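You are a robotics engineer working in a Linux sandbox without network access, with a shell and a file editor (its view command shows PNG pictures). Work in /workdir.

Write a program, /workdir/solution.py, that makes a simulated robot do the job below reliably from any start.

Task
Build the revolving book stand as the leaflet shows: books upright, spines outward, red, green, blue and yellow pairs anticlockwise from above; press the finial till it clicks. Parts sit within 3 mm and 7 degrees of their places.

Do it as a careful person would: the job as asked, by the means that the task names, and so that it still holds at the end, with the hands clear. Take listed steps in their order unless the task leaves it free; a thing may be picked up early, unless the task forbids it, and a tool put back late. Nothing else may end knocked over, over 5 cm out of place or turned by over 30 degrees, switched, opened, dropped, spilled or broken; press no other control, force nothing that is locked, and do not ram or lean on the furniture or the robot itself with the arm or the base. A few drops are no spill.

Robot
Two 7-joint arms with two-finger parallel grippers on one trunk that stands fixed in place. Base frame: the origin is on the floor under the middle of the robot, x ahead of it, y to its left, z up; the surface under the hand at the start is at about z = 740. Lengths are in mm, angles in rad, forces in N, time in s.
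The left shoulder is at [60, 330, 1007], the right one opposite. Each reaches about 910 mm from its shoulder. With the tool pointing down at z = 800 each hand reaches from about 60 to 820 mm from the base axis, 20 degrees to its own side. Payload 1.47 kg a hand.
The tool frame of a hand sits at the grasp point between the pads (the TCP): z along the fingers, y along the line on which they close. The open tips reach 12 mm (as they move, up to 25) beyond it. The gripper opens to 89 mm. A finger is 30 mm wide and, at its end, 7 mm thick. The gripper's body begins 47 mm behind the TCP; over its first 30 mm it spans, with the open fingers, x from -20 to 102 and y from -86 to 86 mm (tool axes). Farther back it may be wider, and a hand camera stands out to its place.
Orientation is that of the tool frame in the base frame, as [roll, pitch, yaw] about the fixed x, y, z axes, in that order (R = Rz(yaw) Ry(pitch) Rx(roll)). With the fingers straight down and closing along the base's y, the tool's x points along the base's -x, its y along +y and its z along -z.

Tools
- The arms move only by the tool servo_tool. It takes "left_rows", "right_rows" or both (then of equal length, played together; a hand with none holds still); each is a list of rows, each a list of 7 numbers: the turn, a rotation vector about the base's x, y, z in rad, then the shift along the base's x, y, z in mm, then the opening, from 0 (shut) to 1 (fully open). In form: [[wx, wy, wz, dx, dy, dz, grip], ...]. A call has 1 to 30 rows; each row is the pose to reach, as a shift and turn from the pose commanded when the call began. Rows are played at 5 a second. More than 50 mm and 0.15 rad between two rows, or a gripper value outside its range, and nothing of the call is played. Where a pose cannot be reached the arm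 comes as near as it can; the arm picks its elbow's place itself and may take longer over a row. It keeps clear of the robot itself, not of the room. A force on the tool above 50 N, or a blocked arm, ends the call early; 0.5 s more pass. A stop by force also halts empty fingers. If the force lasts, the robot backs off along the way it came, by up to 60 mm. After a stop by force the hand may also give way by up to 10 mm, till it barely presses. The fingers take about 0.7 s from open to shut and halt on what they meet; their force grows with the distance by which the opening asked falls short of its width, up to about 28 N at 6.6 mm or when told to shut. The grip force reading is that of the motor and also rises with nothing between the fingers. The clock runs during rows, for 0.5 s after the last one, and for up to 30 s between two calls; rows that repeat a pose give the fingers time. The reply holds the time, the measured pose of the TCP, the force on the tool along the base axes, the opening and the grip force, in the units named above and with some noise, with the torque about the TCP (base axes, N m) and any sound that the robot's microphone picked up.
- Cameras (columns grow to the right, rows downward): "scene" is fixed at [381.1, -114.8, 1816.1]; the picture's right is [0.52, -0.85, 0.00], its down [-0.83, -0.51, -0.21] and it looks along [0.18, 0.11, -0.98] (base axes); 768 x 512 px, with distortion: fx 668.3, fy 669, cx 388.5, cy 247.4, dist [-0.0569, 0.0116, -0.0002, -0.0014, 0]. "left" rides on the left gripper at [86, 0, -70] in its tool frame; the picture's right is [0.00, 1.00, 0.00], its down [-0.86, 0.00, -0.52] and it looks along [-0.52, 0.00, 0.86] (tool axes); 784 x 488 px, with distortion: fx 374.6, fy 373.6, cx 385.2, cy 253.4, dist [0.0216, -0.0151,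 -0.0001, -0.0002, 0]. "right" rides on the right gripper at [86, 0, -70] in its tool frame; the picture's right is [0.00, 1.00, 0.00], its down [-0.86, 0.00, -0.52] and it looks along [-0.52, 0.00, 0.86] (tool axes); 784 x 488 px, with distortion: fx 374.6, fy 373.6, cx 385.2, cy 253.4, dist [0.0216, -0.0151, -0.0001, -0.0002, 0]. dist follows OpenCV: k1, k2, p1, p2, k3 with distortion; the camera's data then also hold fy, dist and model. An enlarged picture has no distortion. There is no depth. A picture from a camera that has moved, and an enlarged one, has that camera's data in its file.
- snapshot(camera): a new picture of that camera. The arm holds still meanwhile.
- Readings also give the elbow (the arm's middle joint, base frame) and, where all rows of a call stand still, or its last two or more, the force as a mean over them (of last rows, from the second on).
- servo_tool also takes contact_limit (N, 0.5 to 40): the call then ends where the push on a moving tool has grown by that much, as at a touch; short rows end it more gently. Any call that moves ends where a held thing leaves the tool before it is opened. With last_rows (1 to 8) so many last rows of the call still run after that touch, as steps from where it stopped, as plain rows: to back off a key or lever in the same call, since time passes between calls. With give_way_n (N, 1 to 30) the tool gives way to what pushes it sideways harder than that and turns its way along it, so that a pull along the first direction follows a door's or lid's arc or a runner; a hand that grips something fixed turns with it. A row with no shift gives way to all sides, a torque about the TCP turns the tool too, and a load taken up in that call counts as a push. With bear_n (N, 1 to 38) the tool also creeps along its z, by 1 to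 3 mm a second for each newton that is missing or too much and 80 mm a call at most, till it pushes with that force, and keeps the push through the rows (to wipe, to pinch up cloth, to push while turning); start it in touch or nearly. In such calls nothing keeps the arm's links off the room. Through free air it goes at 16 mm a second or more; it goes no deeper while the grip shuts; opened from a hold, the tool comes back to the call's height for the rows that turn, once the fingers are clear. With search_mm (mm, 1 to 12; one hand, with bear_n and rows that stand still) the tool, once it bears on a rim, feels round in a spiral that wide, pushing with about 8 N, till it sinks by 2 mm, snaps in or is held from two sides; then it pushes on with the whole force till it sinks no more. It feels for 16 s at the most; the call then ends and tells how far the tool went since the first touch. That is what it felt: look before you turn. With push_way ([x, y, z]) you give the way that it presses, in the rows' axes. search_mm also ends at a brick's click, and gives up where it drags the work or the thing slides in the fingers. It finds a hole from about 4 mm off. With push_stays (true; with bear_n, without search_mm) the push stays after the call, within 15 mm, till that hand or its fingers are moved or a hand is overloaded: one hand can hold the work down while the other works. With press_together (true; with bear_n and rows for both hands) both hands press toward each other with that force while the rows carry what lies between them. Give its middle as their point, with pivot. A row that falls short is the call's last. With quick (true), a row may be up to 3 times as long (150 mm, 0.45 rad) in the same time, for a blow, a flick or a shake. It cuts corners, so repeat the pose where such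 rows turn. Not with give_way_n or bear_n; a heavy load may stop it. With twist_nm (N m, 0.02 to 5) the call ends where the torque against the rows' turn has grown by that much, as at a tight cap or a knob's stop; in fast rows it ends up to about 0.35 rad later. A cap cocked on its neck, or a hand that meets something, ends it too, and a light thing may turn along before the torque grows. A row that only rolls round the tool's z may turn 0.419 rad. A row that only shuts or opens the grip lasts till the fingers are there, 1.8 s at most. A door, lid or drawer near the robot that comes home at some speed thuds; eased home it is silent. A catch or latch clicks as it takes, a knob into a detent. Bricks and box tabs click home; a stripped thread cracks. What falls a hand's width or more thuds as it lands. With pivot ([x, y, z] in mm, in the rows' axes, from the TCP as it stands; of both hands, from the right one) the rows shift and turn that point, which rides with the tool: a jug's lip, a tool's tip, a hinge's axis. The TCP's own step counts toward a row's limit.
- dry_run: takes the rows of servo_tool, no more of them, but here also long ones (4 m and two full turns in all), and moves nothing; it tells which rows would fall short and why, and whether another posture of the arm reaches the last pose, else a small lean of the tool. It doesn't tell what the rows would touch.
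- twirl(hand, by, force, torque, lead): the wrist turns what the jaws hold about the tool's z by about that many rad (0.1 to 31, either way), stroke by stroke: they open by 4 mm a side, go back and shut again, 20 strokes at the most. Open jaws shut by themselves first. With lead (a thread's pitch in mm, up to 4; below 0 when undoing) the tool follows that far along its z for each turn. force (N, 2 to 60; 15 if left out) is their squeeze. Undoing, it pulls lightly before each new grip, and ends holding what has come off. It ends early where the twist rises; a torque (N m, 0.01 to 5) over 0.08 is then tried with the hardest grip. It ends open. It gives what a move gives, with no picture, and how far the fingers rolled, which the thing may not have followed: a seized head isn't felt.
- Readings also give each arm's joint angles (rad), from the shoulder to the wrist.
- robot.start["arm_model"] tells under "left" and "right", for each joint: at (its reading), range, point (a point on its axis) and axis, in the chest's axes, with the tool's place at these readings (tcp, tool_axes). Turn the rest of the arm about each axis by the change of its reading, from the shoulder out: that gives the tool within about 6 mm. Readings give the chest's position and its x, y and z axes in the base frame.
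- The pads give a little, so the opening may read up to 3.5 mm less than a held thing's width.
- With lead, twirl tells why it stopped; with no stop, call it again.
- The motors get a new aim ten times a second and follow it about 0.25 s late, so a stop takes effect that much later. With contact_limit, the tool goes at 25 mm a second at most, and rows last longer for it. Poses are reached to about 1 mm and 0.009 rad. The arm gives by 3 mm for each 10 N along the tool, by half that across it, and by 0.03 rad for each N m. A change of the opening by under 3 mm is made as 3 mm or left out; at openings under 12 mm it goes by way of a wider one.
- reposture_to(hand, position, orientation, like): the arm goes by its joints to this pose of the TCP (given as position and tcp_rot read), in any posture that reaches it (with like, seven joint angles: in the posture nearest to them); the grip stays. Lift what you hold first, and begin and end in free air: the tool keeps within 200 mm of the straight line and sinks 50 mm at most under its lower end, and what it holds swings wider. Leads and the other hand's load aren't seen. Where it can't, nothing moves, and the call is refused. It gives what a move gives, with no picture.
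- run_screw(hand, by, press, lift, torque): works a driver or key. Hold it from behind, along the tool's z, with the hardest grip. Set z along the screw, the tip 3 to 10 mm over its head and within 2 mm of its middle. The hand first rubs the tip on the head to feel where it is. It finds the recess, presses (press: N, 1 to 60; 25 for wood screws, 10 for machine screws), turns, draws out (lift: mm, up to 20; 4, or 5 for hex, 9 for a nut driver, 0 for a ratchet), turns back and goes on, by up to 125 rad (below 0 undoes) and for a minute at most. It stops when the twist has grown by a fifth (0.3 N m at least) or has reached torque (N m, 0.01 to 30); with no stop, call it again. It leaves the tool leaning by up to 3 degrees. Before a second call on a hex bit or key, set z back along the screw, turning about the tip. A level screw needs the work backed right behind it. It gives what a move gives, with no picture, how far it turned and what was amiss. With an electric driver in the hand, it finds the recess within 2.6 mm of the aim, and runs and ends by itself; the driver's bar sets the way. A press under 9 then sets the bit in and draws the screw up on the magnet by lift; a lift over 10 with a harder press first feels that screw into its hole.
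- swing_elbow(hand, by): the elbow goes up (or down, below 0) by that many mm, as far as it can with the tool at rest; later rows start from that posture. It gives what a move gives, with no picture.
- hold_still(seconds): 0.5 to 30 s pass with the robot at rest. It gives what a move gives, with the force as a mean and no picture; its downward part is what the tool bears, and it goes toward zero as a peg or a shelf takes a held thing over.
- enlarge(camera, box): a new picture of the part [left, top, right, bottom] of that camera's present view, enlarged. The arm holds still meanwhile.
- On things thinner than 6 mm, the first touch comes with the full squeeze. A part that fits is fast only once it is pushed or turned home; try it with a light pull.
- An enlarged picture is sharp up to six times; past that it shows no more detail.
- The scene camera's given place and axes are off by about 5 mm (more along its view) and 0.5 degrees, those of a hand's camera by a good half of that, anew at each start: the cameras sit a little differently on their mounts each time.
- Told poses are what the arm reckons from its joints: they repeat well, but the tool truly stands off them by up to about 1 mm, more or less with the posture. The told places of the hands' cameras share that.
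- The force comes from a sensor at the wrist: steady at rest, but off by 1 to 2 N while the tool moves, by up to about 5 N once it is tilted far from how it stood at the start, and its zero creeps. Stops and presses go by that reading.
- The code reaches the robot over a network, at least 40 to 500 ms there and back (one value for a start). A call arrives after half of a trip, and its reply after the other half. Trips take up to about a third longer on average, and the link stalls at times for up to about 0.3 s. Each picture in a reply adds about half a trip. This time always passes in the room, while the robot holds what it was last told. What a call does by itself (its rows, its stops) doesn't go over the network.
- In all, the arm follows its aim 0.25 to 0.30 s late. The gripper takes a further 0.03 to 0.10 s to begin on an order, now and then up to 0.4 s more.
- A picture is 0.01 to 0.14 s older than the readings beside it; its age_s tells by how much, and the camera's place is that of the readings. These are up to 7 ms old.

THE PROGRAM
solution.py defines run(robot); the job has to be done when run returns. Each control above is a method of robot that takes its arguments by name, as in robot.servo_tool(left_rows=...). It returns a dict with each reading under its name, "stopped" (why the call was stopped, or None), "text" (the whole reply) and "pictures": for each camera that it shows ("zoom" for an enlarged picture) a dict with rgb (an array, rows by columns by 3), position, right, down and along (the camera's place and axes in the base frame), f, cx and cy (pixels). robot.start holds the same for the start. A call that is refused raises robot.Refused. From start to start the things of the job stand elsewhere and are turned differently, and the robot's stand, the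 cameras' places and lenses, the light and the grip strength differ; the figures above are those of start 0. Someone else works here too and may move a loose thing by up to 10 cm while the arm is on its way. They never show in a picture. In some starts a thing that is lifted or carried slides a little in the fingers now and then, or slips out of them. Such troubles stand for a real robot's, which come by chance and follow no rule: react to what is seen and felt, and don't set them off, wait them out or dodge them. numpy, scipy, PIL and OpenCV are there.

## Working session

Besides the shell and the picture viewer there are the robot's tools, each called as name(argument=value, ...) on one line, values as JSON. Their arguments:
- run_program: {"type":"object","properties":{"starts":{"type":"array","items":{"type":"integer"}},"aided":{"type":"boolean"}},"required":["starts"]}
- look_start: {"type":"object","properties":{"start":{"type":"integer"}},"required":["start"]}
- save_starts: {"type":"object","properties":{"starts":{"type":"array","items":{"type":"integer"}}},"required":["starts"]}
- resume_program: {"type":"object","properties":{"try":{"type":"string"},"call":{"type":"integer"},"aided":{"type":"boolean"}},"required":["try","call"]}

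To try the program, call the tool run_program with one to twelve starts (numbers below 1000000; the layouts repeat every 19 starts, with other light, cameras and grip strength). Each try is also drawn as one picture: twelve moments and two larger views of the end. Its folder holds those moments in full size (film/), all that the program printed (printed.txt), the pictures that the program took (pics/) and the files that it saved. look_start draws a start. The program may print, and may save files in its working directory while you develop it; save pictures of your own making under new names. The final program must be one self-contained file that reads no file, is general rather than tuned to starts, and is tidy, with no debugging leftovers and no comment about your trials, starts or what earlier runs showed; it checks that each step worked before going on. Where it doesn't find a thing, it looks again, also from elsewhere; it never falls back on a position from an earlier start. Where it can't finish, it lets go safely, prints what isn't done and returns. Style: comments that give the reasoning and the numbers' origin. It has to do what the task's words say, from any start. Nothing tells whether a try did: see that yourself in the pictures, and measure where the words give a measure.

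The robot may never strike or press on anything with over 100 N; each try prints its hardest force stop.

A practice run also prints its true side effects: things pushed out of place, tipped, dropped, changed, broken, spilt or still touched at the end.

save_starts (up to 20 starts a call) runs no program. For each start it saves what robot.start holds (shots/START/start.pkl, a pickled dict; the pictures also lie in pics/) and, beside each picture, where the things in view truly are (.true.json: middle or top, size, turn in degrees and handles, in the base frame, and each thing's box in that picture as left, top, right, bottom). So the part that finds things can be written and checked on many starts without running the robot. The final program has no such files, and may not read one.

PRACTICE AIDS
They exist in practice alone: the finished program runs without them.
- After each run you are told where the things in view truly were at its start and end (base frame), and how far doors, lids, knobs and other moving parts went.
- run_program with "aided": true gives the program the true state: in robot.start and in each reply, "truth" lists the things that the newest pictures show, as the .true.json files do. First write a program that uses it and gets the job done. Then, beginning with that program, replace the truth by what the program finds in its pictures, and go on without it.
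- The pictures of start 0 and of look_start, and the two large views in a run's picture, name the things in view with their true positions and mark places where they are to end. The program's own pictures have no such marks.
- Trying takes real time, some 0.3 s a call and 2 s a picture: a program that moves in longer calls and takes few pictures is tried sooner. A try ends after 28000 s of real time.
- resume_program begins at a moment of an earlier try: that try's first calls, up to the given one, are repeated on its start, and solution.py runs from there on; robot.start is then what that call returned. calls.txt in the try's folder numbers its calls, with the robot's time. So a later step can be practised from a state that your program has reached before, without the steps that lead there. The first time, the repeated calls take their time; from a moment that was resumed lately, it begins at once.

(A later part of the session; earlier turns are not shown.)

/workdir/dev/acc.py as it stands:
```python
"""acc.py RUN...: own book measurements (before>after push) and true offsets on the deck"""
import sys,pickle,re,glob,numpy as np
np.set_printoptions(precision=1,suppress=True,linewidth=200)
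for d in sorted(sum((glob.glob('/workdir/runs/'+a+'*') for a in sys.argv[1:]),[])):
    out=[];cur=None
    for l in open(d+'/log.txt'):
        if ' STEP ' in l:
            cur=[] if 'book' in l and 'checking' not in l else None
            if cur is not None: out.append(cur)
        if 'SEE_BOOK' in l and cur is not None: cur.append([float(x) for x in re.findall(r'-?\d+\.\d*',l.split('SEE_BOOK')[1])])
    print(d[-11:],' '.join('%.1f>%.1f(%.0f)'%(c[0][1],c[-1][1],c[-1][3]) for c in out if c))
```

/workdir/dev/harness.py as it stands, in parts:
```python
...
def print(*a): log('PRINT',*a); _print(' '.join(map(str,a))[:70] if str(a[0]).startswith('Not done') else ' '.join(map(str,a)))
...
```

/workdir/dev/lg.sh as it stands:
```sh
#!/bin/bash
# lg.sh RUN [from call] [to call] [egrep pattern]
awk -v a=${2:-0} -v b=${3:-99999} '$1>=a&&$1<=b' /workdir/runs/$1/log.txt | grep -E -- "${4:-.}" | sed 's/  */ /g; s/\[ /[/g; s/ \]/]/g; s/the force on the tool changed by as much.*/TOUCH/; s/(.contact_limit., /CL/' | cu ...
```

run_program(starts=[137,138,139,140,141,142,143,144,145,146,147,152])

```text
start 137: the program ran to its end; ended at 2097 s after 1359 calls; force stops 0; side effects: none; picture: runs/040_start137/film.png
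truly, at the start (base frame, mm): weighted foot middle [490.0, -143.0, 818.0], turned -19.0 degrees; bearing ring middle [468.0, 72.0, 752.0], turned -146.0 degrees; lower deck middle [515.0, 195.0, 795.0], turned -92.0 degrees; top deck middle [349.0, 200.0, 759.0], turned -92.0 degrees; partition middle [298.0, 54.0, 792.0], turned -92.0 degrees; turned post middle [330.0, -291.0, 799.0], turned -90.0 degrees; miniature book middle [505.0, -346.0, 783.0], turned -87.0 degrees; miniature book middle [584.0, -463.0, 775.0], turned 162.0 degrees; partition middle [340.0, 53.0, 792.0], turned -92.0 degrees; turned post middle [330.0, -347.0, 799.0], turned -90.0 degrees; miniature book middle [413.0, -288.0, 783.0], turned -94.0 degrees; miniature book middle [352.0, -539.0, 775.0], turned -153.0 degrees; partition middle [382.0, 51.0, 792.0], turned -92.0 degrees; turned post middle [330.0, -403.0, 799.0], turned -90.0 degrees; miniature book middle [413.0, -462.0, 783.0], turned -88.0 degrees; miniature book middle [505.0, -288.0, 783.0], turned -92.0 degrees
truly, at the end (base frame, mm): weighted foot middle [467.0, -124.0, 818.0], turned -21.0 degrees; lower deck middle [467.0, -123.0, 813.0], turned -88.0 degrees; top deck middle [467.0, -124.0, 873.0], turned -88.0 degrees; turned post middle [534.0, -186.0, 821.0], turned -169.0 degrees; miniature book middle [423.0, -164.0, 816.0], turned -88.0 degrees; miniature book middle [421.0, -133.0, 816.0], turned -88.0 degrees; partition middle [423.0, -111.0, 815.0], turned 2.0 degrees; turned post middle [399.0, -61.0, 821.0], turned 25.0 degrees; partition middle [478.0, -79.0, 815.0], turned 92.0 degrees; turned post middle [529.0, -56.0, 821.0], turned -66.0 degrees; miniature book middle [510.0, -82.0, 816.0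], turned 92.0 degrees; turned post middle [404.0, -190.0, 821.0], turned 92.0 degrees; miniature book middle [425.0, -80.0, 816.0], turned -177.0 degrees; miniature book middle [457.0, -78.0, 816.0], turned -178.0 degrees; finial middle [467.0, -124.0, 900.0], turned 141.0 degrees; book board middle [425.0, -375.0, 749.0], turned -90.0 degrees
post 2, attempt 1: the post slipped out of the fingers
post 4, attempt 1: the right arm fell short of its aim
post 4, attempt 2: the right arm fell short of its aim
post 4, attempt 3: the right arm fell short of its aim
post 4, attempt 4: the fingers missed the post
post 4, attempt 5: the right arm fell short of its aim
yellow book 1, attempt 1: the yellow book slipped out of the fingers
yellow book 1, attempt 2: the yellow book slipped out of the fingers
yellow book 1, attempt 3: the yellow book stands on its head
yellow book 1, attempt 4: the book is not where it was seen
the finial, attempt 1: the left arm fell short of its aim

start 138: the program ran to its end; ended at 1301 s after 890 calls; force stops 0; side effects: none; picture: runs/040_start138/film.png
truly, at the start (base frame, mm): weighted foot middle [555.0, -122.0, 818.0], turned -94.0 degrees; bearing ring middle [578.0, 79.0, 752.0], turned -179.0 degrees; lower deck middle [568.0, 193.0, 795.0], turned -90.0 degrees; top deck middle [402.0, 193.0, 759.0], turned -90.0 degrees; partition middle [355.0, 45.0, 792.0], turned -90.0 degrees; turned post middle [380.0, -291.0, 799.0], turned -90.0 degrees; miniature book middle [555.0, -346.0, 783.0], turned -87.0 degrees; miniature book middle [437.0, -528.0, 775.0], turned -6.0 degrees; partition middle [397.0, 45.0, 792.0], turned -90.0 degrees; turned post middle [380.0, -347.0, 799.0], turned -90.0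 degrees; miniature book middle [438.0, -284.0, 783.0], turned 106.0 degrees; miniature book middle [509.0, -531.0, 775.0], turned -97.0 degrees; partition middle [439.0, 45.0, 792.0], turned -90.0 degrees; turned post middle [380.0, -403.0, 799.0], turned -90.0 degrees; miniature book middle [418.0, -401.0, 783.0], turned 171.0 degrees; miniature book middle [555.0, -288.0, 783.0], turned -92.0 degrees
truly, at the end (base frame, mm): lower deck middle [467.0, -123.0, 813.0], turned -87.0 degrees; top deck middle [466.0, -123.0, 873.0], turned -87.0 degrees; partition middle [510.0, -134.0, 815.0], turned 3.0 degrees; turned post middle [398.0, -61.0, 821.0], turned 39.0 degrees; miniature book middle [422.0, -132.0, 816.0], turned -87.0 degrees; miniature book middle [424.0, -164.0, 816.0], turned -87.0 degrees; partition middle [422.0, -112.0, 815.0], turned 3.0 degrees; turned post middle [405.0, -191.0, 821.0], turned 115.0 degrees; turned post middle [528.0, -54.0, 821.0], turned -42.0 degrees; miniature book middle [511.0, -112.0, 816.0], turned 93.0 degrees; miniature book middle [509.0, -81.0, 816.0], turned 93.0 degrees; turned post middle [535.0, -185.0, 821.0], turned 25.0 degrees; finial middle [467.0, -123.0, 900.0], turned -30.0 degrees; book board middle [475.0, -375.0, 749.0], turned -90.0 degrees; polishing cloth middle [604.0, -685.0, 767.0], its own corners [[588.0, -670.0, 741.0], [626.0, -777.0, 748.0], [627.0, -625.0, 792.0], [626.0, -567.0, 741.0]], 19% lying open
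red book 2, attempt 1: the red book slipped out of the fingers
blue book 2, attempt 1: the blue book slipped out of the fingers

start 139: the program ran to its end; ended at 1517 s after 1051 calls; force stops 0; side effects: none; picture: runs/040_start139/film.png
truly, at the start (base frame, mm): weighted foot middle [548.0, 8.0, 818.0], turned 163.0 degrees; bearing ring middle [581.0, 205.0, 752.0], turned -94.0 degrees; lower deck middle [615.0, 351.0, 795.0], turned -94.0 degrees; top deck middle [449.0, 363.0, 759.0], turned -94.0 degrees; partition middle [392.0, 218.0, 792.0], turned -94.0 degrees; turned post middle [430.0, -141.0, 799.0], turned -90.0 degrees; miniature book middle [605.0, -196.0, 783.0], turned -87.0 degrees; miniature book middle [588.0, -246.0, 783.0], turned -65.0 degrees; partition middle [434.0, 216.0, 792.0], turned -94.0 degrees; turned post middle [430.0, -197.0, 799.0], turned -90.0 degrees; miniature book middle [513.0, -138.0, 783.0], turned -94.0 degrees; miniature book middle [390.0, -388.0, 775.0], turned 78.0 degrees; partition middle [476.0, 213.0, 792.0], turned -94.0 degrees; turned post middle [430.0, -253.0, 799.0], turned -90.0 degrees; miniature book middle [590.0, -381.0, 775.0], turned -94.0 degrees; miniature book middle [605.0, -138.0, 783.0], turned -92.0 degrees
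truly, at the end (base frame, mm): weighted foot middle [472.0, 14.0, 818.0], turned 165.0 degrees; lower deck middle [472.0, 13.0, 813.0], turned -88.0 degrees; top deck middle [472.0, 14.0, 873.0], turned -88.0 degrees; turned post middle [539.0, -50.0, 821.0], turned -22.0 degrees; miniature book middle [428.0, -27.0, 816.0], turned -89.0 degrees; miniature book middle [427.0, 5.0, 816.0], turned -89.0 degrees; partition middle [428.0, 26.0, 815.0], turned 2.0 degrees; turned post middle [405.0, 77.0, 821.0], turned 24.0 degrees; miniature book middle [513.0, -30.0, 816.0], turned 1.0 degrees; partition middle [484.0, 57.0, 815.0], turned -89.0 degrees; turned post middle [536.0, 80.0, 821.0], turned -66.0 degrees; miniature book middle [515.0, 54.0, 816.0], turned 91.0 degrees; turned post middle [409.0, -53.0, 821.0], turned 113.0 degrees; miniature book middle [432.0, 58.0, 816.0], turned -179.0 degrees; miniature book middle [463.0, 58.0, 816.0], turned -179.0 degrees; finial middle [472.0, 14.0, 900.0], turned -50.0 degrees
the lower deck, attempt 1: the fingers missed the finial
blue book 1, attempt 1: the blue book does not go down onto the deck
blue book 2, attempt 1: the blue book slipped out of the fingers
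yellow book 2, attempt 1: the yellow book does not go down onto the deck
the finial, attempt 1: the finial is not where it was seen
the finial, attempt 2: the finial is not where it was seen

start 140: the program ran to its end; ended at 1272 s after 904 calls; force stops 0; side effects: none; picture: runs/040_start140/film.png
truly, at the start (base frame, mm): weighted foot middle [494.0, -128.0, 818.0], turned -74.0 degrees; bearing ring middle [477.0, 42.0, 752.0], turned -96.0 degrees; lower deck middle [516.0, 187.0, 795.0], turned -96.0 degrees; top deck middle [351.0, 205.0, 759.0], turned -96.0 degrees; partition middle [288.0, 62.0, 792.0], turned -96.0 degrees; turned post middle [330.0, -291.0, 799.0], turned -90.0 degrees; miniature book middle [505.0, -346.0, 783.0], turned -87.0 degrees; miniature book middle [587.0, -417.0, 775.0], turned -2.0 degrees; partition middle [330.0, 58.0, 792.0], turned -96.0 degrees; turned post middle [330.0, -347.0, 799.0], turned -90.0 degrees; miniature book middle [413.0, -288.0, 783.0], turned -94.0 degrees; miniature book middle [605.0, -503.0, 775.0], turned 60.0 degrees; partition middle [372.0, 53.0, 792.0], turned -96.0 degrees; turned post middle [330.0, -403.0, 799.0], turned -90.0 degrees; miniature book middle [376.0, -539.0, 775.0], turned 56.0 degrees; miniature book middle [505.0, -288.0, 783.0], turned -92.0 degrees
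truly, at the end (base frame, mm): lower deck middle [478.0, -112.0, 813.0], turned -88.0 degrees; top deck middle [479.0, -112.0, 873.0], turned -88.0 degrees; partition middle [522.0, -124.0, 815.0], turned 2.0 degrees; turned post middle [416.0, -179.0, 821.0], turned 69.0 degrees; miniature book middle [434.0, -122.0, 816.0], turned -88.0 degrees; miniature book middle [434.0, -153.0, 816.0], turned -88.0 degrees; turned post middle [411.0, -50.0, 821.0], turned 48.0 degrees; turned post middle [545.0, -174.0, 821.0], turned 24.0 degrees; miniature book middle [521.0, -70.0, 816.0], turned 92.0 degrees; miniature book middle [523.0, -102.0, 816.0], turned 92.0 degrees; turned post middle [540.0, -44.0, 821.0], turned -66.0 degrees; finial middle [478.0, -112.0, 900.0], turned -172.0 degrees; book board middle [425.0, -375.0, 749.0], turned -90.0 degrees; polishing cloth middle [554.0, -684.0, 767.0], its own corners [[539.0, -669.0, 741.0], [576.0, -777.0, 748.0], [578.0, -625.0, 792.0], [576.0, -566.0, 741.0]], 19% lying open
partition 1, attempt 1: the partition slipped out of the fingers
yellow book 1, attempt 1: the yellow book slipped out of the fingers

start 141: the program ran to its end; ended at 1276 s after 857 calls; force stops 0; side effects: none; picture: runs/040_start141/film.png
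truly, at the start (base frame, mm): weighted foot middle [612.0, -104.0, 818.0], turned 174.0 degrees; bearing ring middle [602.0, 68.0, 752.0], turned 19.0 degrees; lower deck middle [618.0, 243.0, 795.0], turned -90.0 degrees; top deck middle [452.0, 243.0, 759.0], turned -90.0 degrees; partition middle [405.0, 95.0, 792.0], turned -90.0 degrees; turned post middle [430.0, -241.0, 799.0], turned -90.0 degrees; miniature book middle [573.0, -315.0, 783.0], turned 23.0 degrees; miniature book middle [521.0, -394.0, 783.0], turned -57.0 degrees; partition middle [447.0, 95.0, 792.0], turned -90.0 degrees; turned post middle [430.0, -297.0, 799.0], turned -90.0 degrees; miniature book middle [513.0, -238.0, 783.0], turned -94.0 degrees; miniature book middle [698.0, -340.0, 775.0], turned 159.0 degrees; partition middle [489.0, 95.0, 792.0], turned -90.0 degrees; turned post middle [430.0, -353.0, 799.0], turned -90.0 degrees; miniature book middle [365.0, -484.0, 775.0], turned -98.0 degrees; miniature book middle [605.0, -238.0, 783.0], turned -92.0 degrees
truly, at the end (base frame, mm): bearing ring middle [453.0, -88.0, 762.0], turned 27.0 degrees; lower deck middle [453.0, -87.0, 813.0], turned -88.0 degrees; top deck middle [454.0, -88.0, 873.0], turned -88.0 degrees; turned post middle [390.0, -154.0, 821.0], turned 69.0 degrees; miniature book middle [408.0, -96.0, 816.0], turned -89.0 degrees; miniature book middle [409.0, -128.0, 816.0], turned -89.0 degrees; partition middle [409.0, -75.0, 815.0], turned 2.0 degrees; turned post middle [516.0, -20.0, 821.0], turned -66.0 degrees; partition middle [441.0, -132.0, 815.0], turned -88.0 degrees; turned post middle [387.0, -24.0, 821.0], turned 47.0 degrees; finial middle [453.0, -88.0, 900.0], turned 93.0 degrees
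the bearing ring, attempt 1: the foot is not where it was

start 142: the program ran to its end; ended at 1149 s after 812 calls; force stops 0; side effects: none; picture: runs/040_start142/film.png
truly, at the start (base frame, mm): weighted foot middle [383.0, -83.0, 818.0], turned -71.0 degrees; bearing ring middle [490.0, 105.0, 752.0], turned -156.0 degrees; lower deck middle [518.0, 243.0, 795.0], turned -90.0 degrees; top deck middle [352.0, 243.0, 759.0], turned -90.0 degrees; partition middle [305.0, 95.0, 792.0], turned -90.0 degrees; turned post middle [330.0, -241.0, 799.0], turned -90.0 degrees; miniature book middle [505.0, -296.0, 783.0], turned -87.0 degrees; miniature book middle [425.0, -413.0, 783.0], turned -72.0 degrees; partition middle [347.0, 95.0, 792.0], turned -90.0 degrees; turned post middle [330.0, -297.0, 799.0], turned -90.0 degrees; miniature book middle [430.0, -236.0, 783.0], turned 131.0 degrees; miniature book middle [505.0, -412.0, 783.0], turned -86.0 degrees; partition middle [389.0, 95.0, 792.0], turned -90.0 degrees; turned post middle [330.0, -353.0, 799.0], turned -90.0 degrees; miniature book middle [593.0, -366.0, 775.0], turned -157.0 degrees; miniature book middle [505.0, -238.0, 783.0], turned -92.0 degrees
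truly, at the end (base frame, mm): lower deck middle [383.0, -83.0, 813.0], turned -87.0 degrees; top deck middle [383.0, -84.0, 873.0], turned -87.0 degrees; turned post middle [444.0, -15.0, 821.0], turned -87.0 degrees; miniature book middle [338.0, -93.0, 816.0], turned -87.0 degrees; miniature book middle [339.0, -125.0, 816.0], turned -87.0 degrees; partition middle [339.0, -72.0, 815.0], turned 3.0 degrees; turned post middle [451.0, -145.0, 821.0], turned 25.0 degrees; partition middle [394.0, -40.0, 815.0], turned 93.0 degrees; turned post middle [321.0, -151.0, 821.0], turned 114.0 degrees; miniature book middle [427.0, -73.0, 816.0], turned 93.0 degrees; miniature book middle [425.0, -41.0, 816.0], turned 93.0 degrees; partition middle [427.0, -94.0, 815.0], turned 3.0 degrees; turned post middle [314.0, -21.0, 821.0], turned 70.0 degrees; miniature book middle [341.0, -41.0, 816.0], turned -177.0 degrees; miniature book middle [373.0, -39.0, 816.0], turned -177.0 degrees; finial middle [383.0, -83.0, 900.0], turned 127.0 degrees

start 143: the program ran to its end; ended at 1353 s after 840 calls; force stops 0; side effects: none; picture: runs/040_start143/film.png
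truly, at the start (base frame, mm): weighted foot middle [447.0, -92.0, 818.0], turned -87.0 degrees; bearing ring middle [297.0, 4.0, 744.0], turned 33.0 degrees; lower deck middle [518.0, 243.0, 795.0], turned -90.0 degrees; top deck middle [352.0, 243.0, 759.0], turned -90.0 degrees; partition middle [305.0, 95.0, 792.0], turned -90.0 degrees; turned post middle [330.0, -241.0, 799.0], turned -90.0 degrees; miniature book middle [505.0, -296.0, 783.0], turned -87.0 degrees; miniature book middle [278.0, -476.0, 775.0], turned 27.0 degrees; partition middle [347.0, 95.0, 792.0], turned -90.0 degrees; turned post middle [330.0, -297.0, 799.0], turned -90.0 degrees; miniature book middle [413.0, -238.0, 783.0], turned -94.0 degrees; miniature book middle [592.0, -353.0, 775.0], turned 6.0 degrees; partition middle [389.0, 95.0, 792.0], turned -90.0 degrees; turned post middle [330.0, -353.0, 799.0], turned -90.0 degrees; miniature book middle [445.0, -351.0, 783.0], turned -24.0 degrees; miniature book middle [505.0, -238.0, 783.0], turned -92.0 degrees
truly, at the end (base frame, mm): weighted foot middle [447.0, -92.0, 818.0], turned -87.0 degrees; bearing ring middle [447.0, -91.0, 762.0], turned 35.0 degrees; lower deck middle [447.0, -92.0, 813.0], turned -87.0 degrees; top deck middle [448.0, -92.0, 873.0], turned -87.0 degrees; partition middle [436.0, -136.0, 815.0], turned -87.0 degrees; turned post middle [515.0, -153.0, 821.0], turned -119.0 degrees; miniature book middle [404.0, -134.0, 816.0], turned -87.0 degrees; miniature book middle [402.0, -102.0, 816.0], turned -87.0 degrees; partition middle [402.0, -81.0, 815.0], turned 3.0 degrees; turned post middle [386.0, -160.0, 821.0], turned 103.0 degrees; miniature book middle [489.0, -134.0, 816.0], turned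 3.0 degrees; partition middle [458.0, -47.0, 815.0], turned 93.0 degrees; turned post middle [508.0, -23.0, 821.0], turned -64.0 degrees; partition middle [491.0, -103.0, 815.0], turned 3.0 degrees; turned post middle [378.0, -30.0, 821.0], turned -177.0 degrees; miniature book middle [405.0, -48.0, 816.0], turned -177.0 degrees
post 2, attempt 1: the post slipped out of the fingers

start 144: the program ran to its end; ended at 1209 s after 865 calls; force stops 0; side effects: none; picture: runs/040_start144/film.png
truly, at the start (base frame, mm): weighted foot middle [459.0, -75.0, 818.0], turned -171.0 degrees; bearing ring middle [595.0, 3.0, 744.0], turned 5.0 degrees; lower deck middle [565.0, 263.0, 795.0], turned -88.0 degrees; top deck middle [399.0, 257.0, 759.0], turned -88.0 degrees; partition middle [357.0, 108.0, 792.0], turned -88.0 degrees; turned post middle [380.0, -241.0, 799.0], turned -90.0 degrees; miniature book middle [555.0, -296.0, 783.0], turned -87.0 degrees; miniature book middle [463.0, -354.0, 783.0], turned -93.0 degrees; partition middle [399.0, 109.0, 792.0], turned -88.0 degrees; turned post middle [380.0, -297.0, 799.0], turned -90.0 degrees; miniature book middle [463.0, -238.0, 783.0], turned -94.0 degrees; miniature book middle [349.0, -480.0, 775.0], turned 75.0 degrees; partition middle [441.0, 111.0, 792.0], turned -88.0 degrees; turned post middle [380.0, -353.0, 799.0], turned -90.0 degrees; miniature book middle [463.0, -412.0, 783.0], turned -88.0 degrees; miniature book middle [555.0, -238.0, 783.0], turned -92.0 degrees
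truly, at the end (base frame, mm): lower deck middle [459.0, -75.0, 813.0], turned -88.0 degrees; top deck middle [459.0, -75.0, 873.0], turned -88.0 degrees; partition middle [471.0, -30.0, 815.0], turned 92.0 degrees; turned post middle [397.0, -142.0, 821.0], turned 91.0 degrees; miniature book middle [415.0, -83.0, 816.0], turned -88.0 degrees; miniature book middle [416.0, -116.0, 816.0], turned -88.0 degrees; partition middle [503.0, -86.0, 815.0], turned 2.0 degrees; turned post middle [392.0, -13.0, 821.0], turned 25.0 degrees; turned post middle [521.0, -7.0, 821.0], turned -65.0 degrees; miniature book middle [502.0, -33.0, 816.0], turned 92.0 degrees; miniature book middle [504.0, -65.0, 816.0], turned 92.0 degrees; turned post middle [526.0, -137.0, 821.0], turned 47.0 degrees; miniature book middle [418.0, -31.0, 816.0], turned -178.0 degrees; miniature book middle [449.0, -30.0, 816.0], turned -178.0 degrees; finial middle [459.0, -75.0, 900.0], turned 5.0 degrees; polishing cloth middle [604.0, -634.0, 767.0], its own corners [[589.0, -619.0, 741.0], [626.0, -727.0, 748.0], [628.0, -575.0, 792.0], [626.0, -516.0, 741.0]], 19% lying open
yellow book 2, attempt 1: no yellow book is in sight

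start 145: the program ran to its end; ended at 1223 s after 881 calls; force stops 0; side effects: none; picture: runs/040_start145/film.png
truly, at the start (base frame, mm): weighted foot middle [602.0, -36.0, 818.0], turned 57.0 degrees; bearing ring middle [576.0, 130.0, 752.0], turned -56.0 degrees; lower deck middle [624.0, 293.0, 795.0], turned -92.0 degrees; top deck middle [458.0, 298.0, 759.0], turned -92.0 degrees; partition middle [406.0, 152.0, 792.0], turned -92.0 degrees; turned post middle [430.0, -191.0, 799.0], turned -90.0 degrees; miniature book middle [591.0, -260.0, 783.0], turned -75.0 degrees; miniature book middle [471.0, -303.0, 783.0], turned -168.0 degrees; partition middle [448.0, 150.0, 792.0], turned -92.0 degrees; turned post middle [430.0, -247.0, 799.0], turned -90.0 degrees; miniature book middle [478.0, -198.0, 783.0], turned 89.0 degrees; miniature book middle [368.0, -328.0, 775.0], turned 174.0 degrees; partition middle [490.0, 149.0, 792.0], turned -92.0 degrees; turned post middle [430.0, -303.0, 799.0], turned -90.0 degrees; miniature book middle [591.0, -314.0, 783.0], turned 101.0 degrees; miniature book middle [605.0, -188.0, 783.0], turned -92.0 degrees
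truly, at the end (base frame, mm): weighted foot middle [519.0, -54.0, 818.0], turned 60.0 degrees; bearing ring middle [519.0, -54.0, 762.0], turned -57.0 degrees; lower deck middle [519.0, -53.0, 813.0], turned -89.0 degrees; top deck middle [520.0, -54.0, 873.0], turned -89.0 degrees; miniature book middle [474.0, -62.0, 816.0], turned -89.0 degrees; miniature book middle [475.0, -94.0, 816.0], turned -89.0 degrees; turned post middle [453.0, 11.0, 821.0], turned 24.0 degrees; partition middle [476.0, -41.0, 815.0], turned 1.0 degrees; turned post middle [456.0, -120.0, 821.0], turned 69.0 degrees; miniature book middle [479.0, -9.0, 816.0], turned -179.0 degrees; finial middle [519.0, -54.0, 900.0], turned -172.0 degrees

start 146: the program ran to its end; ended at 1291 s after 855 calls; force stops 0; side effects: none; picture: runs/040_start146/film.png
truly, at the start (base frame, mm): weighted foot middle [550.0, -133.0, 818.0], turned 36.0 degrees; bearing ring middle [652.0, 14.0, 752.0], turned 97.0 degrees; lower deck middle [668.0, 193.0, 795.0], turned -90.0 degrees; top deck middle [502.0, 193.0, 759.0], turned -90.0 degrees; partition middle [455.0, 45.0, 792.0], turned -90.0 degrees; turned post middle [477.0, -291.0, 799.0], turned -90.0 degrees; miniature book middle [652.0, -347.0, 783.0], turned -87.0 degrees; miniature book middle [745.0, -426.0, 775.0], turned -161.0 degrees; partition middle [497.0, 45.0, 792.0], turned -90.0 degrees; turned post middle [477.0, -347.0, 799.0], turned -90.0 degrees; miniature book middle [525.0, -291.0, 783.0], turned -42.0 degrees; miniature book middle [610.0, -431.0, 783.0], turned -67.0 degrees; partition middle [539.0, 45.0, 792.0], turned -90.0 degrees; turned post middle [476.0, -403.0, 799.0], turned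 -90.0 degrees; miniature book middle [522.0, -458.0, 783.0], turned 77.0 degrees; miniature book middle [652.0, -289.0, 783.0], turned -92.0 degrees
truly, at the end (base frame, mm): weighted foot middle [478.0, -117.0, 818.0], turned 32.0 degrees; bearing ring middle [478.0, -118.0, 762.0], turned 88.0 degrees; lower deck middle [478.0, -117.0, 813.0], turned -89.0 degrees; top deck middle [479.0, -117.0, 873.0], turned -89.0 degrees; turned post middle [413.0, -53.0, 821.0], turned 46.0 degrees; miniature book middle [434.0, -125.0, 816.0], turned -89.0 degrees; miniature book middle [435.0, -157.0, 816.0], turned -89.0 degrees; turned post middle [544.0, -181.0, 821.0], turned 23.0 degrees; miniature book middle [519.0, -161.0, 816.0], turned 1.0 degrees; miniature book middle [487.0, -162.0, 816.0], turned 1.0 degrees; turned post middle [415.0, -183.0, 821.0], turned 113.0 degrees; partition middle [466.0, -161.0, 815.0], turned -89.0 degrees; finial middle [478.0, -117.0, 900.0], turned 99.0 degrees

start 147: the program ran to its end; ended at 1665 s after 1003 calls; force stops 0; side effects: none; picture: runs/040_start147/film.png
truly, at the start (base frame, mm): weighted foot middle [476.0, -157.0, 818.0], turned 88.0 degrees; bearing ring middle [568.0, 13.0, 752.0], turned 88.0 degrees; lower deck middle [568.0, 193.0, 795.0], turned -90.0 degrees; top deck middle [402.0, 193.0, 759.0], turned -90.0 degrees; partition middle [355.0, 45.0, 792.0], turned -90.0 degrees; turned post middle [380.0, -291.0, 799.0], turned -90.0 degrees; miniature book middle [553.0, -330.0, 783.0], turned 101.0 degrees; miniature book middle [354.0, -539.0, 775.0], turned -159.0 degrees; partition middle [397.0, 45.0, 792.0], turned -90.0 degrees; turned post middle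 [380.0, -347.0, 799.0], turned -90.0 degrees; miniature book middle [463.0, -288.0, 783.0], turned -94.0 degrees; miniature book middle [645.0, -452.0, 775.0], turned 7.0 degrees; partition middle [439.0, 45.0, 792.0], turned -90.0 degrees; turned post middle [380.0, -403.0, 799.0], turned -90.0 degrees; miniature book middle [502.0, -467.0, 783.0], turned -90.0 degrees; miniature book middle [555.0, -288.0, 783.0], turned -92.0 degrees
truly, at the end (base frame, mm): weighted foot middle [473.0, -118.0, 818.0], turned 81.0 degrees; bearing ring middle [473.0, -118.0, 762.0], turned 75.0 degrees; lower deck middle [473.0, -118.0, 813.0], turned -91.0 degrees; top deck middle [473.0, -118.0, 873.0], turned -91.0 degrees; turned post middle [409.0, -52.0, 821.0], turned 21.0 degrees; miniature book middle [427.0, -157.0, 816.0], turned -91.0 degrees; miniature book middle [427.0, -125.0, 816.0], turned -91.0 degrees; turned post middle [407.0, -181.0, 821.0], turned 133.0 degrees; partition middle [458.0, -161.0, 815.0], turned -91.0 degrees; finial middle [473.0, -118.0, 900.0], turned -54.0 degrees; book board middle [475.0, -375.0, 749.0], turned -90.0 degrees; polishing cloth middle [604.0, -684.0, 767.0], its own corners [[589.0, -669.0, 741.0], [626.0, -777.0, 748.0], [628.0, -625.0, 792.0], [626.0, -566.0, 741.0]], 19% lying open
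the bearing ring, attempt 1: the foot is not where it was
yellow book 2, attempt 1: the yellow book slipped out of the fingers

start 152: the program ran to its end; ended at 1359 s after 885 calls; force stops 0; side effects: none; picture: runs/040_start152/film.png
truly, at the start (base frame, mm): weighted foot middle [565.0, -20.0, 818.0], turned 164.0 degrees; bearing ring middle [703.0, 57.0, 744.0], turned -129.0 degrees; lower deck middle [668.0, 306.0, 795.0], turned -93.0 degrees; top deck middle [502.0, 314.0, 759.0], turned -93.0 degrees; partition middle [448.0, 168.0, 792.0], turned -93.0 degrees; turned post middle [480.0, -191.0, 799.0], turned -90.0 degrees; miniature book middle [655.0, -246.0, 783.0], turned -87.0 degrees; miniature book middle [753.0, -347.0, 775.0], turned -32.0 degrees; partition middle [490.0, 166.0, 792.0], turned -93.0 degrees; turned post middle [480.0, -247.0, 799.0], turned -90.0 degrees; miniature book middle [537.0, -184.0, 783.0], turned 145.0 degrees; miniature book middle [574.0, -415.0, 775.0], turned 85.0 degrees; partition middle [532.0, 164.0, 792.0], turned -93.0 degrees; turned post middle [480.0, -303.0, 799.0], turned -90.0 degrees; miniature book middle [537.0, -303.0, 783.0], turned 77.0 degrees; miniature book middle [655.0, -188.0, 783.0], turned -92.0 degrees
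truly, at the end (base frame, mm): lower deck middle [503.0, -22.0, 813.0], turned -86.0 degrees; top deck middle [503.0, -23.0, 873.0], turned -86.0 degrees; partition middle [548.0, -33.0, 815.0], turned 4.0 degrees; turned post middle [434.0, 38.0, 821.0], turned 26.0 degrees; turned post middle [563.0, 46.0, 821.0], turned -87.0 degrees; turned post middle [441.0, -91.0, 821.0], turned 161.0 degrees; miniature book middle [544.0, 20.0, 816.0], turned 93.0 degrees; miniature book middle [547.0, -12.0, 816.0], turned 93.0 degrees; turned post middle [571.0, -84.0, 821.0], turned 26.0 degrees; finial middle [503.0, -23.0, 900.0], turned 179.0 degrees
looking the kit over, attempt 1: no lower deck is in sight
looking the kit over, attempt 2: the lower deck is not where it was seen
```

```bash
cd /workdir && diff -r src keep/src_040 && echo same; cd dev; export OMP_NUM_THREADS=1 OPENBLAS_NUM_THREADS=1; python acc.py 040 | tail -15; python - <<'E'
import cv2,glob,numpy as np
ims=[]
for d in sorted(glob.glob('/workdir/runs/040_*')):
    im=cv2.imread(d+'/film.png'); ims.append(im)
print(im.shape, sorted(glob.glob(d+'/film/*'))[-4:])
E
cd ..; W=170 dev/lg.sh 040_start137 0 2000 'PRINT|PICK (post|yellow|finial)' | sed 's/lean \[[^]]*\]//g'
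```

```text
same
40_start137 -0.5>-0.0(-0) -0.6>-0.6(-0) 1.0>0.2(0) 0.3>0.1(-0) -0.5>0.5(-0) 0.1>0.2(0) -0.2>-0.1(-0) 1.4>0.6(0)
40_start138 0.3>-0.3(-0) 0.3>0.1(-0) 0.5>-0.1(0) 0.9>0.6(-0) -0.8>0.0(-0) -0.6>-0.1(-0) 0.2>-0.6(0) -0.1>-0.2(-1)
40_start139 -0.4>-0.1(-0) -0.8>0.2(-0) 0.9>0.5(-0) 0.3>0.5(-0) -0.4>-0.2(-0) 0.2>0.2(-0) 0.3>0.1(-0) 0.3>0.0(-0)
40_start140 0.0>-0.1(-0) -0.2>-0.2(-1) 0.2>0.6(-0) 0.3>0.5(-1) -0.0>0.1(0) -0.1>0.4(0) -0.1>-0.5(-0) 0.1>0.3(-0)
40_start141 0.1>-0.0(-0) -0.3>0.2(-1) 0.2>0.3(-0) 0.8>0.4(-0) 0.2>-0.2(-0) 0.6>0.1(-0) 0.9>-0.4(-1) -0.3>0.2(-0)
40_start142 -0.7>-0.2(-0) -0.2>-0.2(-0) 0.0>-0.1(0) 0.5>0.6(-0) 0.0>-0.1(0) -0.1>0.1(-0) 0.0>-0.2(0) 0.6>0.3(-0)
40_start143 -0.5>-0.1(-0) -0.3>0.0(-0) 0.3>-0.0(-0) 0.7>-0.1(-0) 0.3>0.1(-0) 0.6>0.1(-0) 0.4>0.3(-0) -0.2>-0.3(0)
40_start144 -1.1>-1.2(-0) -0.1>0.1(-0) 0.7>0.1(-0) 0.2>0.1(-1) -0.0>0.3(-0) -0.0>0.3(-0) -0.1>0.1(-0) -0.3>-0.2(-0)
40_start145 0.9>0.2(-0) 0.7>0.3(-0) -0.3>-0.1(-0) 0.8>0.5(-0) 0.6>-0.0(0) -0.2>-0.2(-0) -0.6>-0.6(0) 0.2>-0.2(0)
40_start146 0.5>-0.0(-0) 0.5>0.2(0) -0.4>-0.2(0) 1.3>0.2(0) 0.8>1.0(0) 0.6>1.0(0) -0.6>-0.2(0) -0.3>0.5(-0)
40_start147 -1.0>-0.3(-0) 0.6>0.7(-0) -0.1>0.2(-0) 0.1>0.1(-1) -0.2>0.6(-0) -0.2>0.4(-0) -0.0>0.0(-1) 1.4>0.2(-0)
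40_start152 -0.0>0.0(-0) 0.1>-0.1(-0) 0.3>0.3(-0) 0.7>0.4(-0) -0.0>-0.1(-0) 0.3>0.1(-1) -0.6>-0.6(0) 0.7>-0.1(0)
(1000, 1280, 3) ['/workdir/runs/040_start152/film/08_782s.png', '/workdir/runs/040_start152/film/09_964s.png', '/workdir/runs/040_start152/film/10_1252s.png', '/workdir/runs/040_start152/film/11_1359s.png']
95 181 PICK finial [540.59 -65.97 752.84] yaw 119.33  up [-0.99 -0. -0.13] bottom 740.00 grasp [537.11 -47.52 769.92] yaw -150.67  w 31
290 470 PICK post [328.79 -402.72 750.02] yaw -0.00  up [-0.01 -0. 1.] bottom 750.00 grasp [329.98 -402.37 844.96] yaw -165.00  w 13.00 
319 506 PICK post [328.65 -290.79 750.03] yaw -0.00  up [-0.01 -0. 1.] bottom 750.00 grasp [329.94 -290.77 844.96] yaw 165.00  w 13.00 r
330 522 PRINT post 2, attempt 1: the post slipped out of the fingers
343 559 PICK post [328.11 -346.9 750.04] yaw -0.00  up [-0.02 -0. 1.] bottom 750.00 grasp [329.9 -346.49 844.96] yaw -165.00  w 13.00 ro
369 593 PICK post [329.21 -459.36 750.02] yaw 0.00  up [-0.01 -0.01 1.] bottom 750.00 grasp [329.86 -458.36 844.96] yaw -120.00  w 13.00 roo
412 634 PICK post [237.63 -320.3 744.27] yaw 17.91  up [-0.96 0. 0.27] bottom 740.00 grasp [268.12 -310.45 776.12] yaw -162.09  w 13.40
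417 642 PRINT post 4, attempt 1: the right arm fell short of its aim
451 676 PICK post [237.49 -320.45 744.28] yaw 17.91  up [-0.96 0. 0.27] bottom 740.00 grasp [267.98 -310.6 776.04] yaw -162.09  w 13.4
456 684 PRINT post 4, attempt 2: the right arm fell short of its aim
479 720 PICK post [237.49 -320.27 744.27] yaw 17.90  up [-0.96 -0. 0.27] bottom 740.00 grasp [279.39 -306.74 776.11] yaw -162.10  w 13.
484 727 PRINT post 4, attempt 3: the right arm fell short of its aim
513 758 PICK post [237.95 -320.38 744.95] yaw 17.90  up [-0.98 0. 0.2] bottom 740.00 grasp [264.95 -311.66 774.06] yaw -162.10  w 13.40
522 776 PRINT post 4, attempt 4: the fingers missed the post
545 814 PICK post [237.66 -320.26 744.26] yaw 17.89  up [-0.96 -0. 0.27] bottom 740.00 grasp [279.57 -306.73 776.16] yaw -162.11  w 13
550 820 PRINT post 4, attempt 5: the right arm fell short of its aim
577 851 PICK post [237.62 -320.38 744.28] yaw 17.91  up [-0.96 -0. 0.27] bottom 740.00 grasp [300.64 -300.01 787.55] yaw -162.09  w 13.40 r
608 898 PICK post [277.34 -627.05 746.7] yaw -29.61  up [-1. -0. 0.] bottom 740.00 grasp [313.85 -647.8 769.86] yaw 150.39  w 13.40 
902 1336 PICK yellow book [288.68 -526.01 740.] yaw 154.22  up [-0. 0. 1.] bottom 740.00 grasp [271.12 -517.53 816.92] yaw 154.22  w 24.00 room 
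911 1348 PRINT yellow book 1, attempt 1: the yellow book slipped out of the fingers
925 1387 PICK yellow book [465.64 -366.45 748.] yaw 132.83  up [-0. 0. 1.] bottom 748.00 grasp [452.38 -352.15 824.92] yaw -47.17  w 24.00 room 
934 1398 PRINT yellow book 1, attempt 2: the yellow book slipped out of the fingers
951 1434 PICK yellow book [518.02 -200.68 764.22] yaw -87.07  up [-0.96 -0.01 0.27] bottom 740.00 grasp [520.49 -238.99 805.12] yaw 92.93 lean [-1.92 25
986 1490 PICK yellow book [623.22 -376.68 740.] yaw -29.65  up [-0. -0. 1.] bottom 740.00 grasp [640.16 -386.33 816.92] yaw 150.35  w 24.00 room
1010 1521 PRINT yellow book 1, attempt 3: the yellow book stands on its head
1023 1545 PICK yellow book [455.81 -55.69 851.] yaw -86.16  up [0. 0. -1.] bottom 781.00 grasp [435.85 -57.03 854.62] yaw -176.16  w 50.00 room 
1051 1585 PICK yellow book [622.6 -376.25 810.] yaw -89.67  up [0. 0. -1.] bottom 740.00 grasp [604.45 -376.36 803.27] yaw -179.67  w 50.00 r
1089 1650 PRINT yellow book 1, attempt 4: the book is not where it was seen
1103 1682 PICK yellow book [366.13 -343.4 748.] yaw 101.79  up [-0. -0. 1.] bottom 748.00 grasp [362.15 -324.31 824.92] yaw -78.21  w 24.00 room
1148 1744 PICK yellow book [620.43 -352.39 752.] yaw -7.74  up [0. -1. 0.] bottom 740.00 grasp [619.81 -319.71 783.89] yaw -88.91  w 5
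1185 1811 PICK yellow book [623.24 -375.82 740.] yaw -89.96  up [0. -0. 1.] bottom 740.00 grasp [623.26 -395.32 816.92] yaw 90.04  w 24.00 room 
1298 1990 PICK finial [627.97 77.66 752.85] yaw 55.85  up [-0.99 0. -0.13] bottom 740.00 grasp [636.63 90.43 770.87] yaw -124.15  w 2
1326 2035 PRINT the finial, attempt 1: the left arm fell short of its aim
```

```bash
cd /workdir && export OMP_NUM_THREADS=1; python - <<'E'
import cv2,glob,numpy as np
ims=[cv2.resize(cv2.imread(sorted(glob.glob(d+'/film/*'))[-1]),(480,360),interpolation=cv2.INTER_AREA) for d in sorted(glob.glob('/workdir/runs/040_*'))]
cv2.imwrite('dev/a.png',np.vstack([np.hstack(ims[i:i+4]) for i in (0,4,8)]))
E
W=230 dev/lg.sh 040_start137 412 418 '.' ; W=230 dev/lg.sh 040_start137 1318 1326 '.' | grep -v fit#
```

```text
412 634 DRY 5 [0.3 -1. -0. -5.5 -2.4 -45.9 0.3] right hand would fall short: row 3, 4, 5 (row 3: joint 2, 4 at its end (1 is at the shoulder); short by 1.0 mm and 0.105 rad; no clear posture reaches
412 634 PICK post [237.63 -320.3 744.27] yaw 17.91 lean [66.3 17.21] up [-0.96 0. 0.27] bottom 740.00 grasp [268.12 -310.45 776.12] yaw -162.09 lean [55.63 15.47] w 13.40 room 4.80 cost 9.51 set -0.80
413 638 . r ser 4 [0. 0. 124.] -> [285.0, -304.2, 945.7] F [0.0, -0.2, -0.6] o 22.70 j357 [-0.13 -0.11 -0.09] 
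414 639 . r ser 9 [-16.9 -6.1 0.5] -> [276.9, -306.7, 946.8] F [-0.3, 0.0, -0.1] o 22.70 j357 [-0.62 -0.77 0.28] 
415 640 . r swi 1 [0 0 0] -> [276.8, -307.2, 946.9] F [-0.2, -0.3, 0.0] o 22.70 j357 [-0.61 -0.77 0.28] 
416 641 . r ser 5 [-8.8 -3.8 -0.3] CL8) -> [277.5, -308.1, 947.7] F [-0.4, -0.1, -0.2] o 22.70 j357 [-0.62 -0.77 0.28] 
417 642 . r swi 1 [0 0 0] -> [277.5, -308.1, 947.6] F [0.0, -0.1, -0.2] o 22.70 j357 [-0.62 -0.77 0.28] 
417 642 PRINT post 4, attempt 1: the right arm fell short of its aim
418 644 . r ser 2 [0. 0. 2.5] -> [277.7, -308.1, 950.7] F [-0.1, -0.3, -0.3] o 22.70 j357 [-0.6 -0.74 0.27] 
1318 2023 . l ser 4 [0. 0. -5.4] CL5) -> [465.9, -104.2, 906.8] F [0.1, -0.4, -0.1] o 22.00 j357 [-0.3 -1.09 0.48] {'stops so far': 1}
1319 2025 . l ser 6 [0. 0. -8.3] CL5) -> [466.0, -104.4, 902.5] F [-0.2, -0.5, 0.8] o 22.00 j357 [-0.29 -1.09 0.47] {'stopped': "stopped in row 6 (left hand): TOUCH
1319 2025 LOWER finial None [466.68 -124.4 889.02] 889.00
1320 2026 . l ser 1 [0. 0. 0.] -> [466.0, -104.3, 902.5] F [0.2, -0.5, 0.1] o 50.00 j357 [-0.29 -1.09 0.47] {'stops so far': 1}
1321 2028 . l ser 3 [0. 0. 78.5] -> [466.2, -104.4, 980.9] F [0.1, -0.4, 0.2] o 50.00 j357 [-0.31 -1.18 0.61] {'stops so far': 1}
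1322 2029 . l swi 1 [0 0 0] -> [466.1, -104.4, 980.9] F [0.3, -0.6, 0.2] o 50.00 j357 [-0.09 -1.25 0.56] {'stops so far': 1}
1323 2032 . l ser 13 [0.6 -19.1 -15.] -> [467.2, -120.0, 969.1] F [0.6, -0.1, 0.5] o 50.00 j357 [-0.71 -2.43 2.81] {'stops so far': 1}
1324 2033 . l swi 1 [0 0 0] -> [466.7, -120.0, 969.1] F [0.3, -0.2, 0.1] o 50.00 j357 [-0.74 -2.42 2.79] {'stops so far': 1}
1325 2034 . l ser 4 [-0.5 -3.6 -3.1] CL8) -> [466.6, -120.1, 969.0] F [0.5, -0.4, 0.3] o 50.00 j357 [-0.73 -2.42 2.8] {'stops so far': 1}
1326 2035 . l swi 1 [0 0 0] -> [466.6, -120.1, 969.1] F [0.2, -0.3, 0.3] o 50.00 j357 [-0.73 -2.42 2.8] {'stops so far': 1}
1326 2035 PRINT the finial, attempt 1: the left arm fell short of its aim
```

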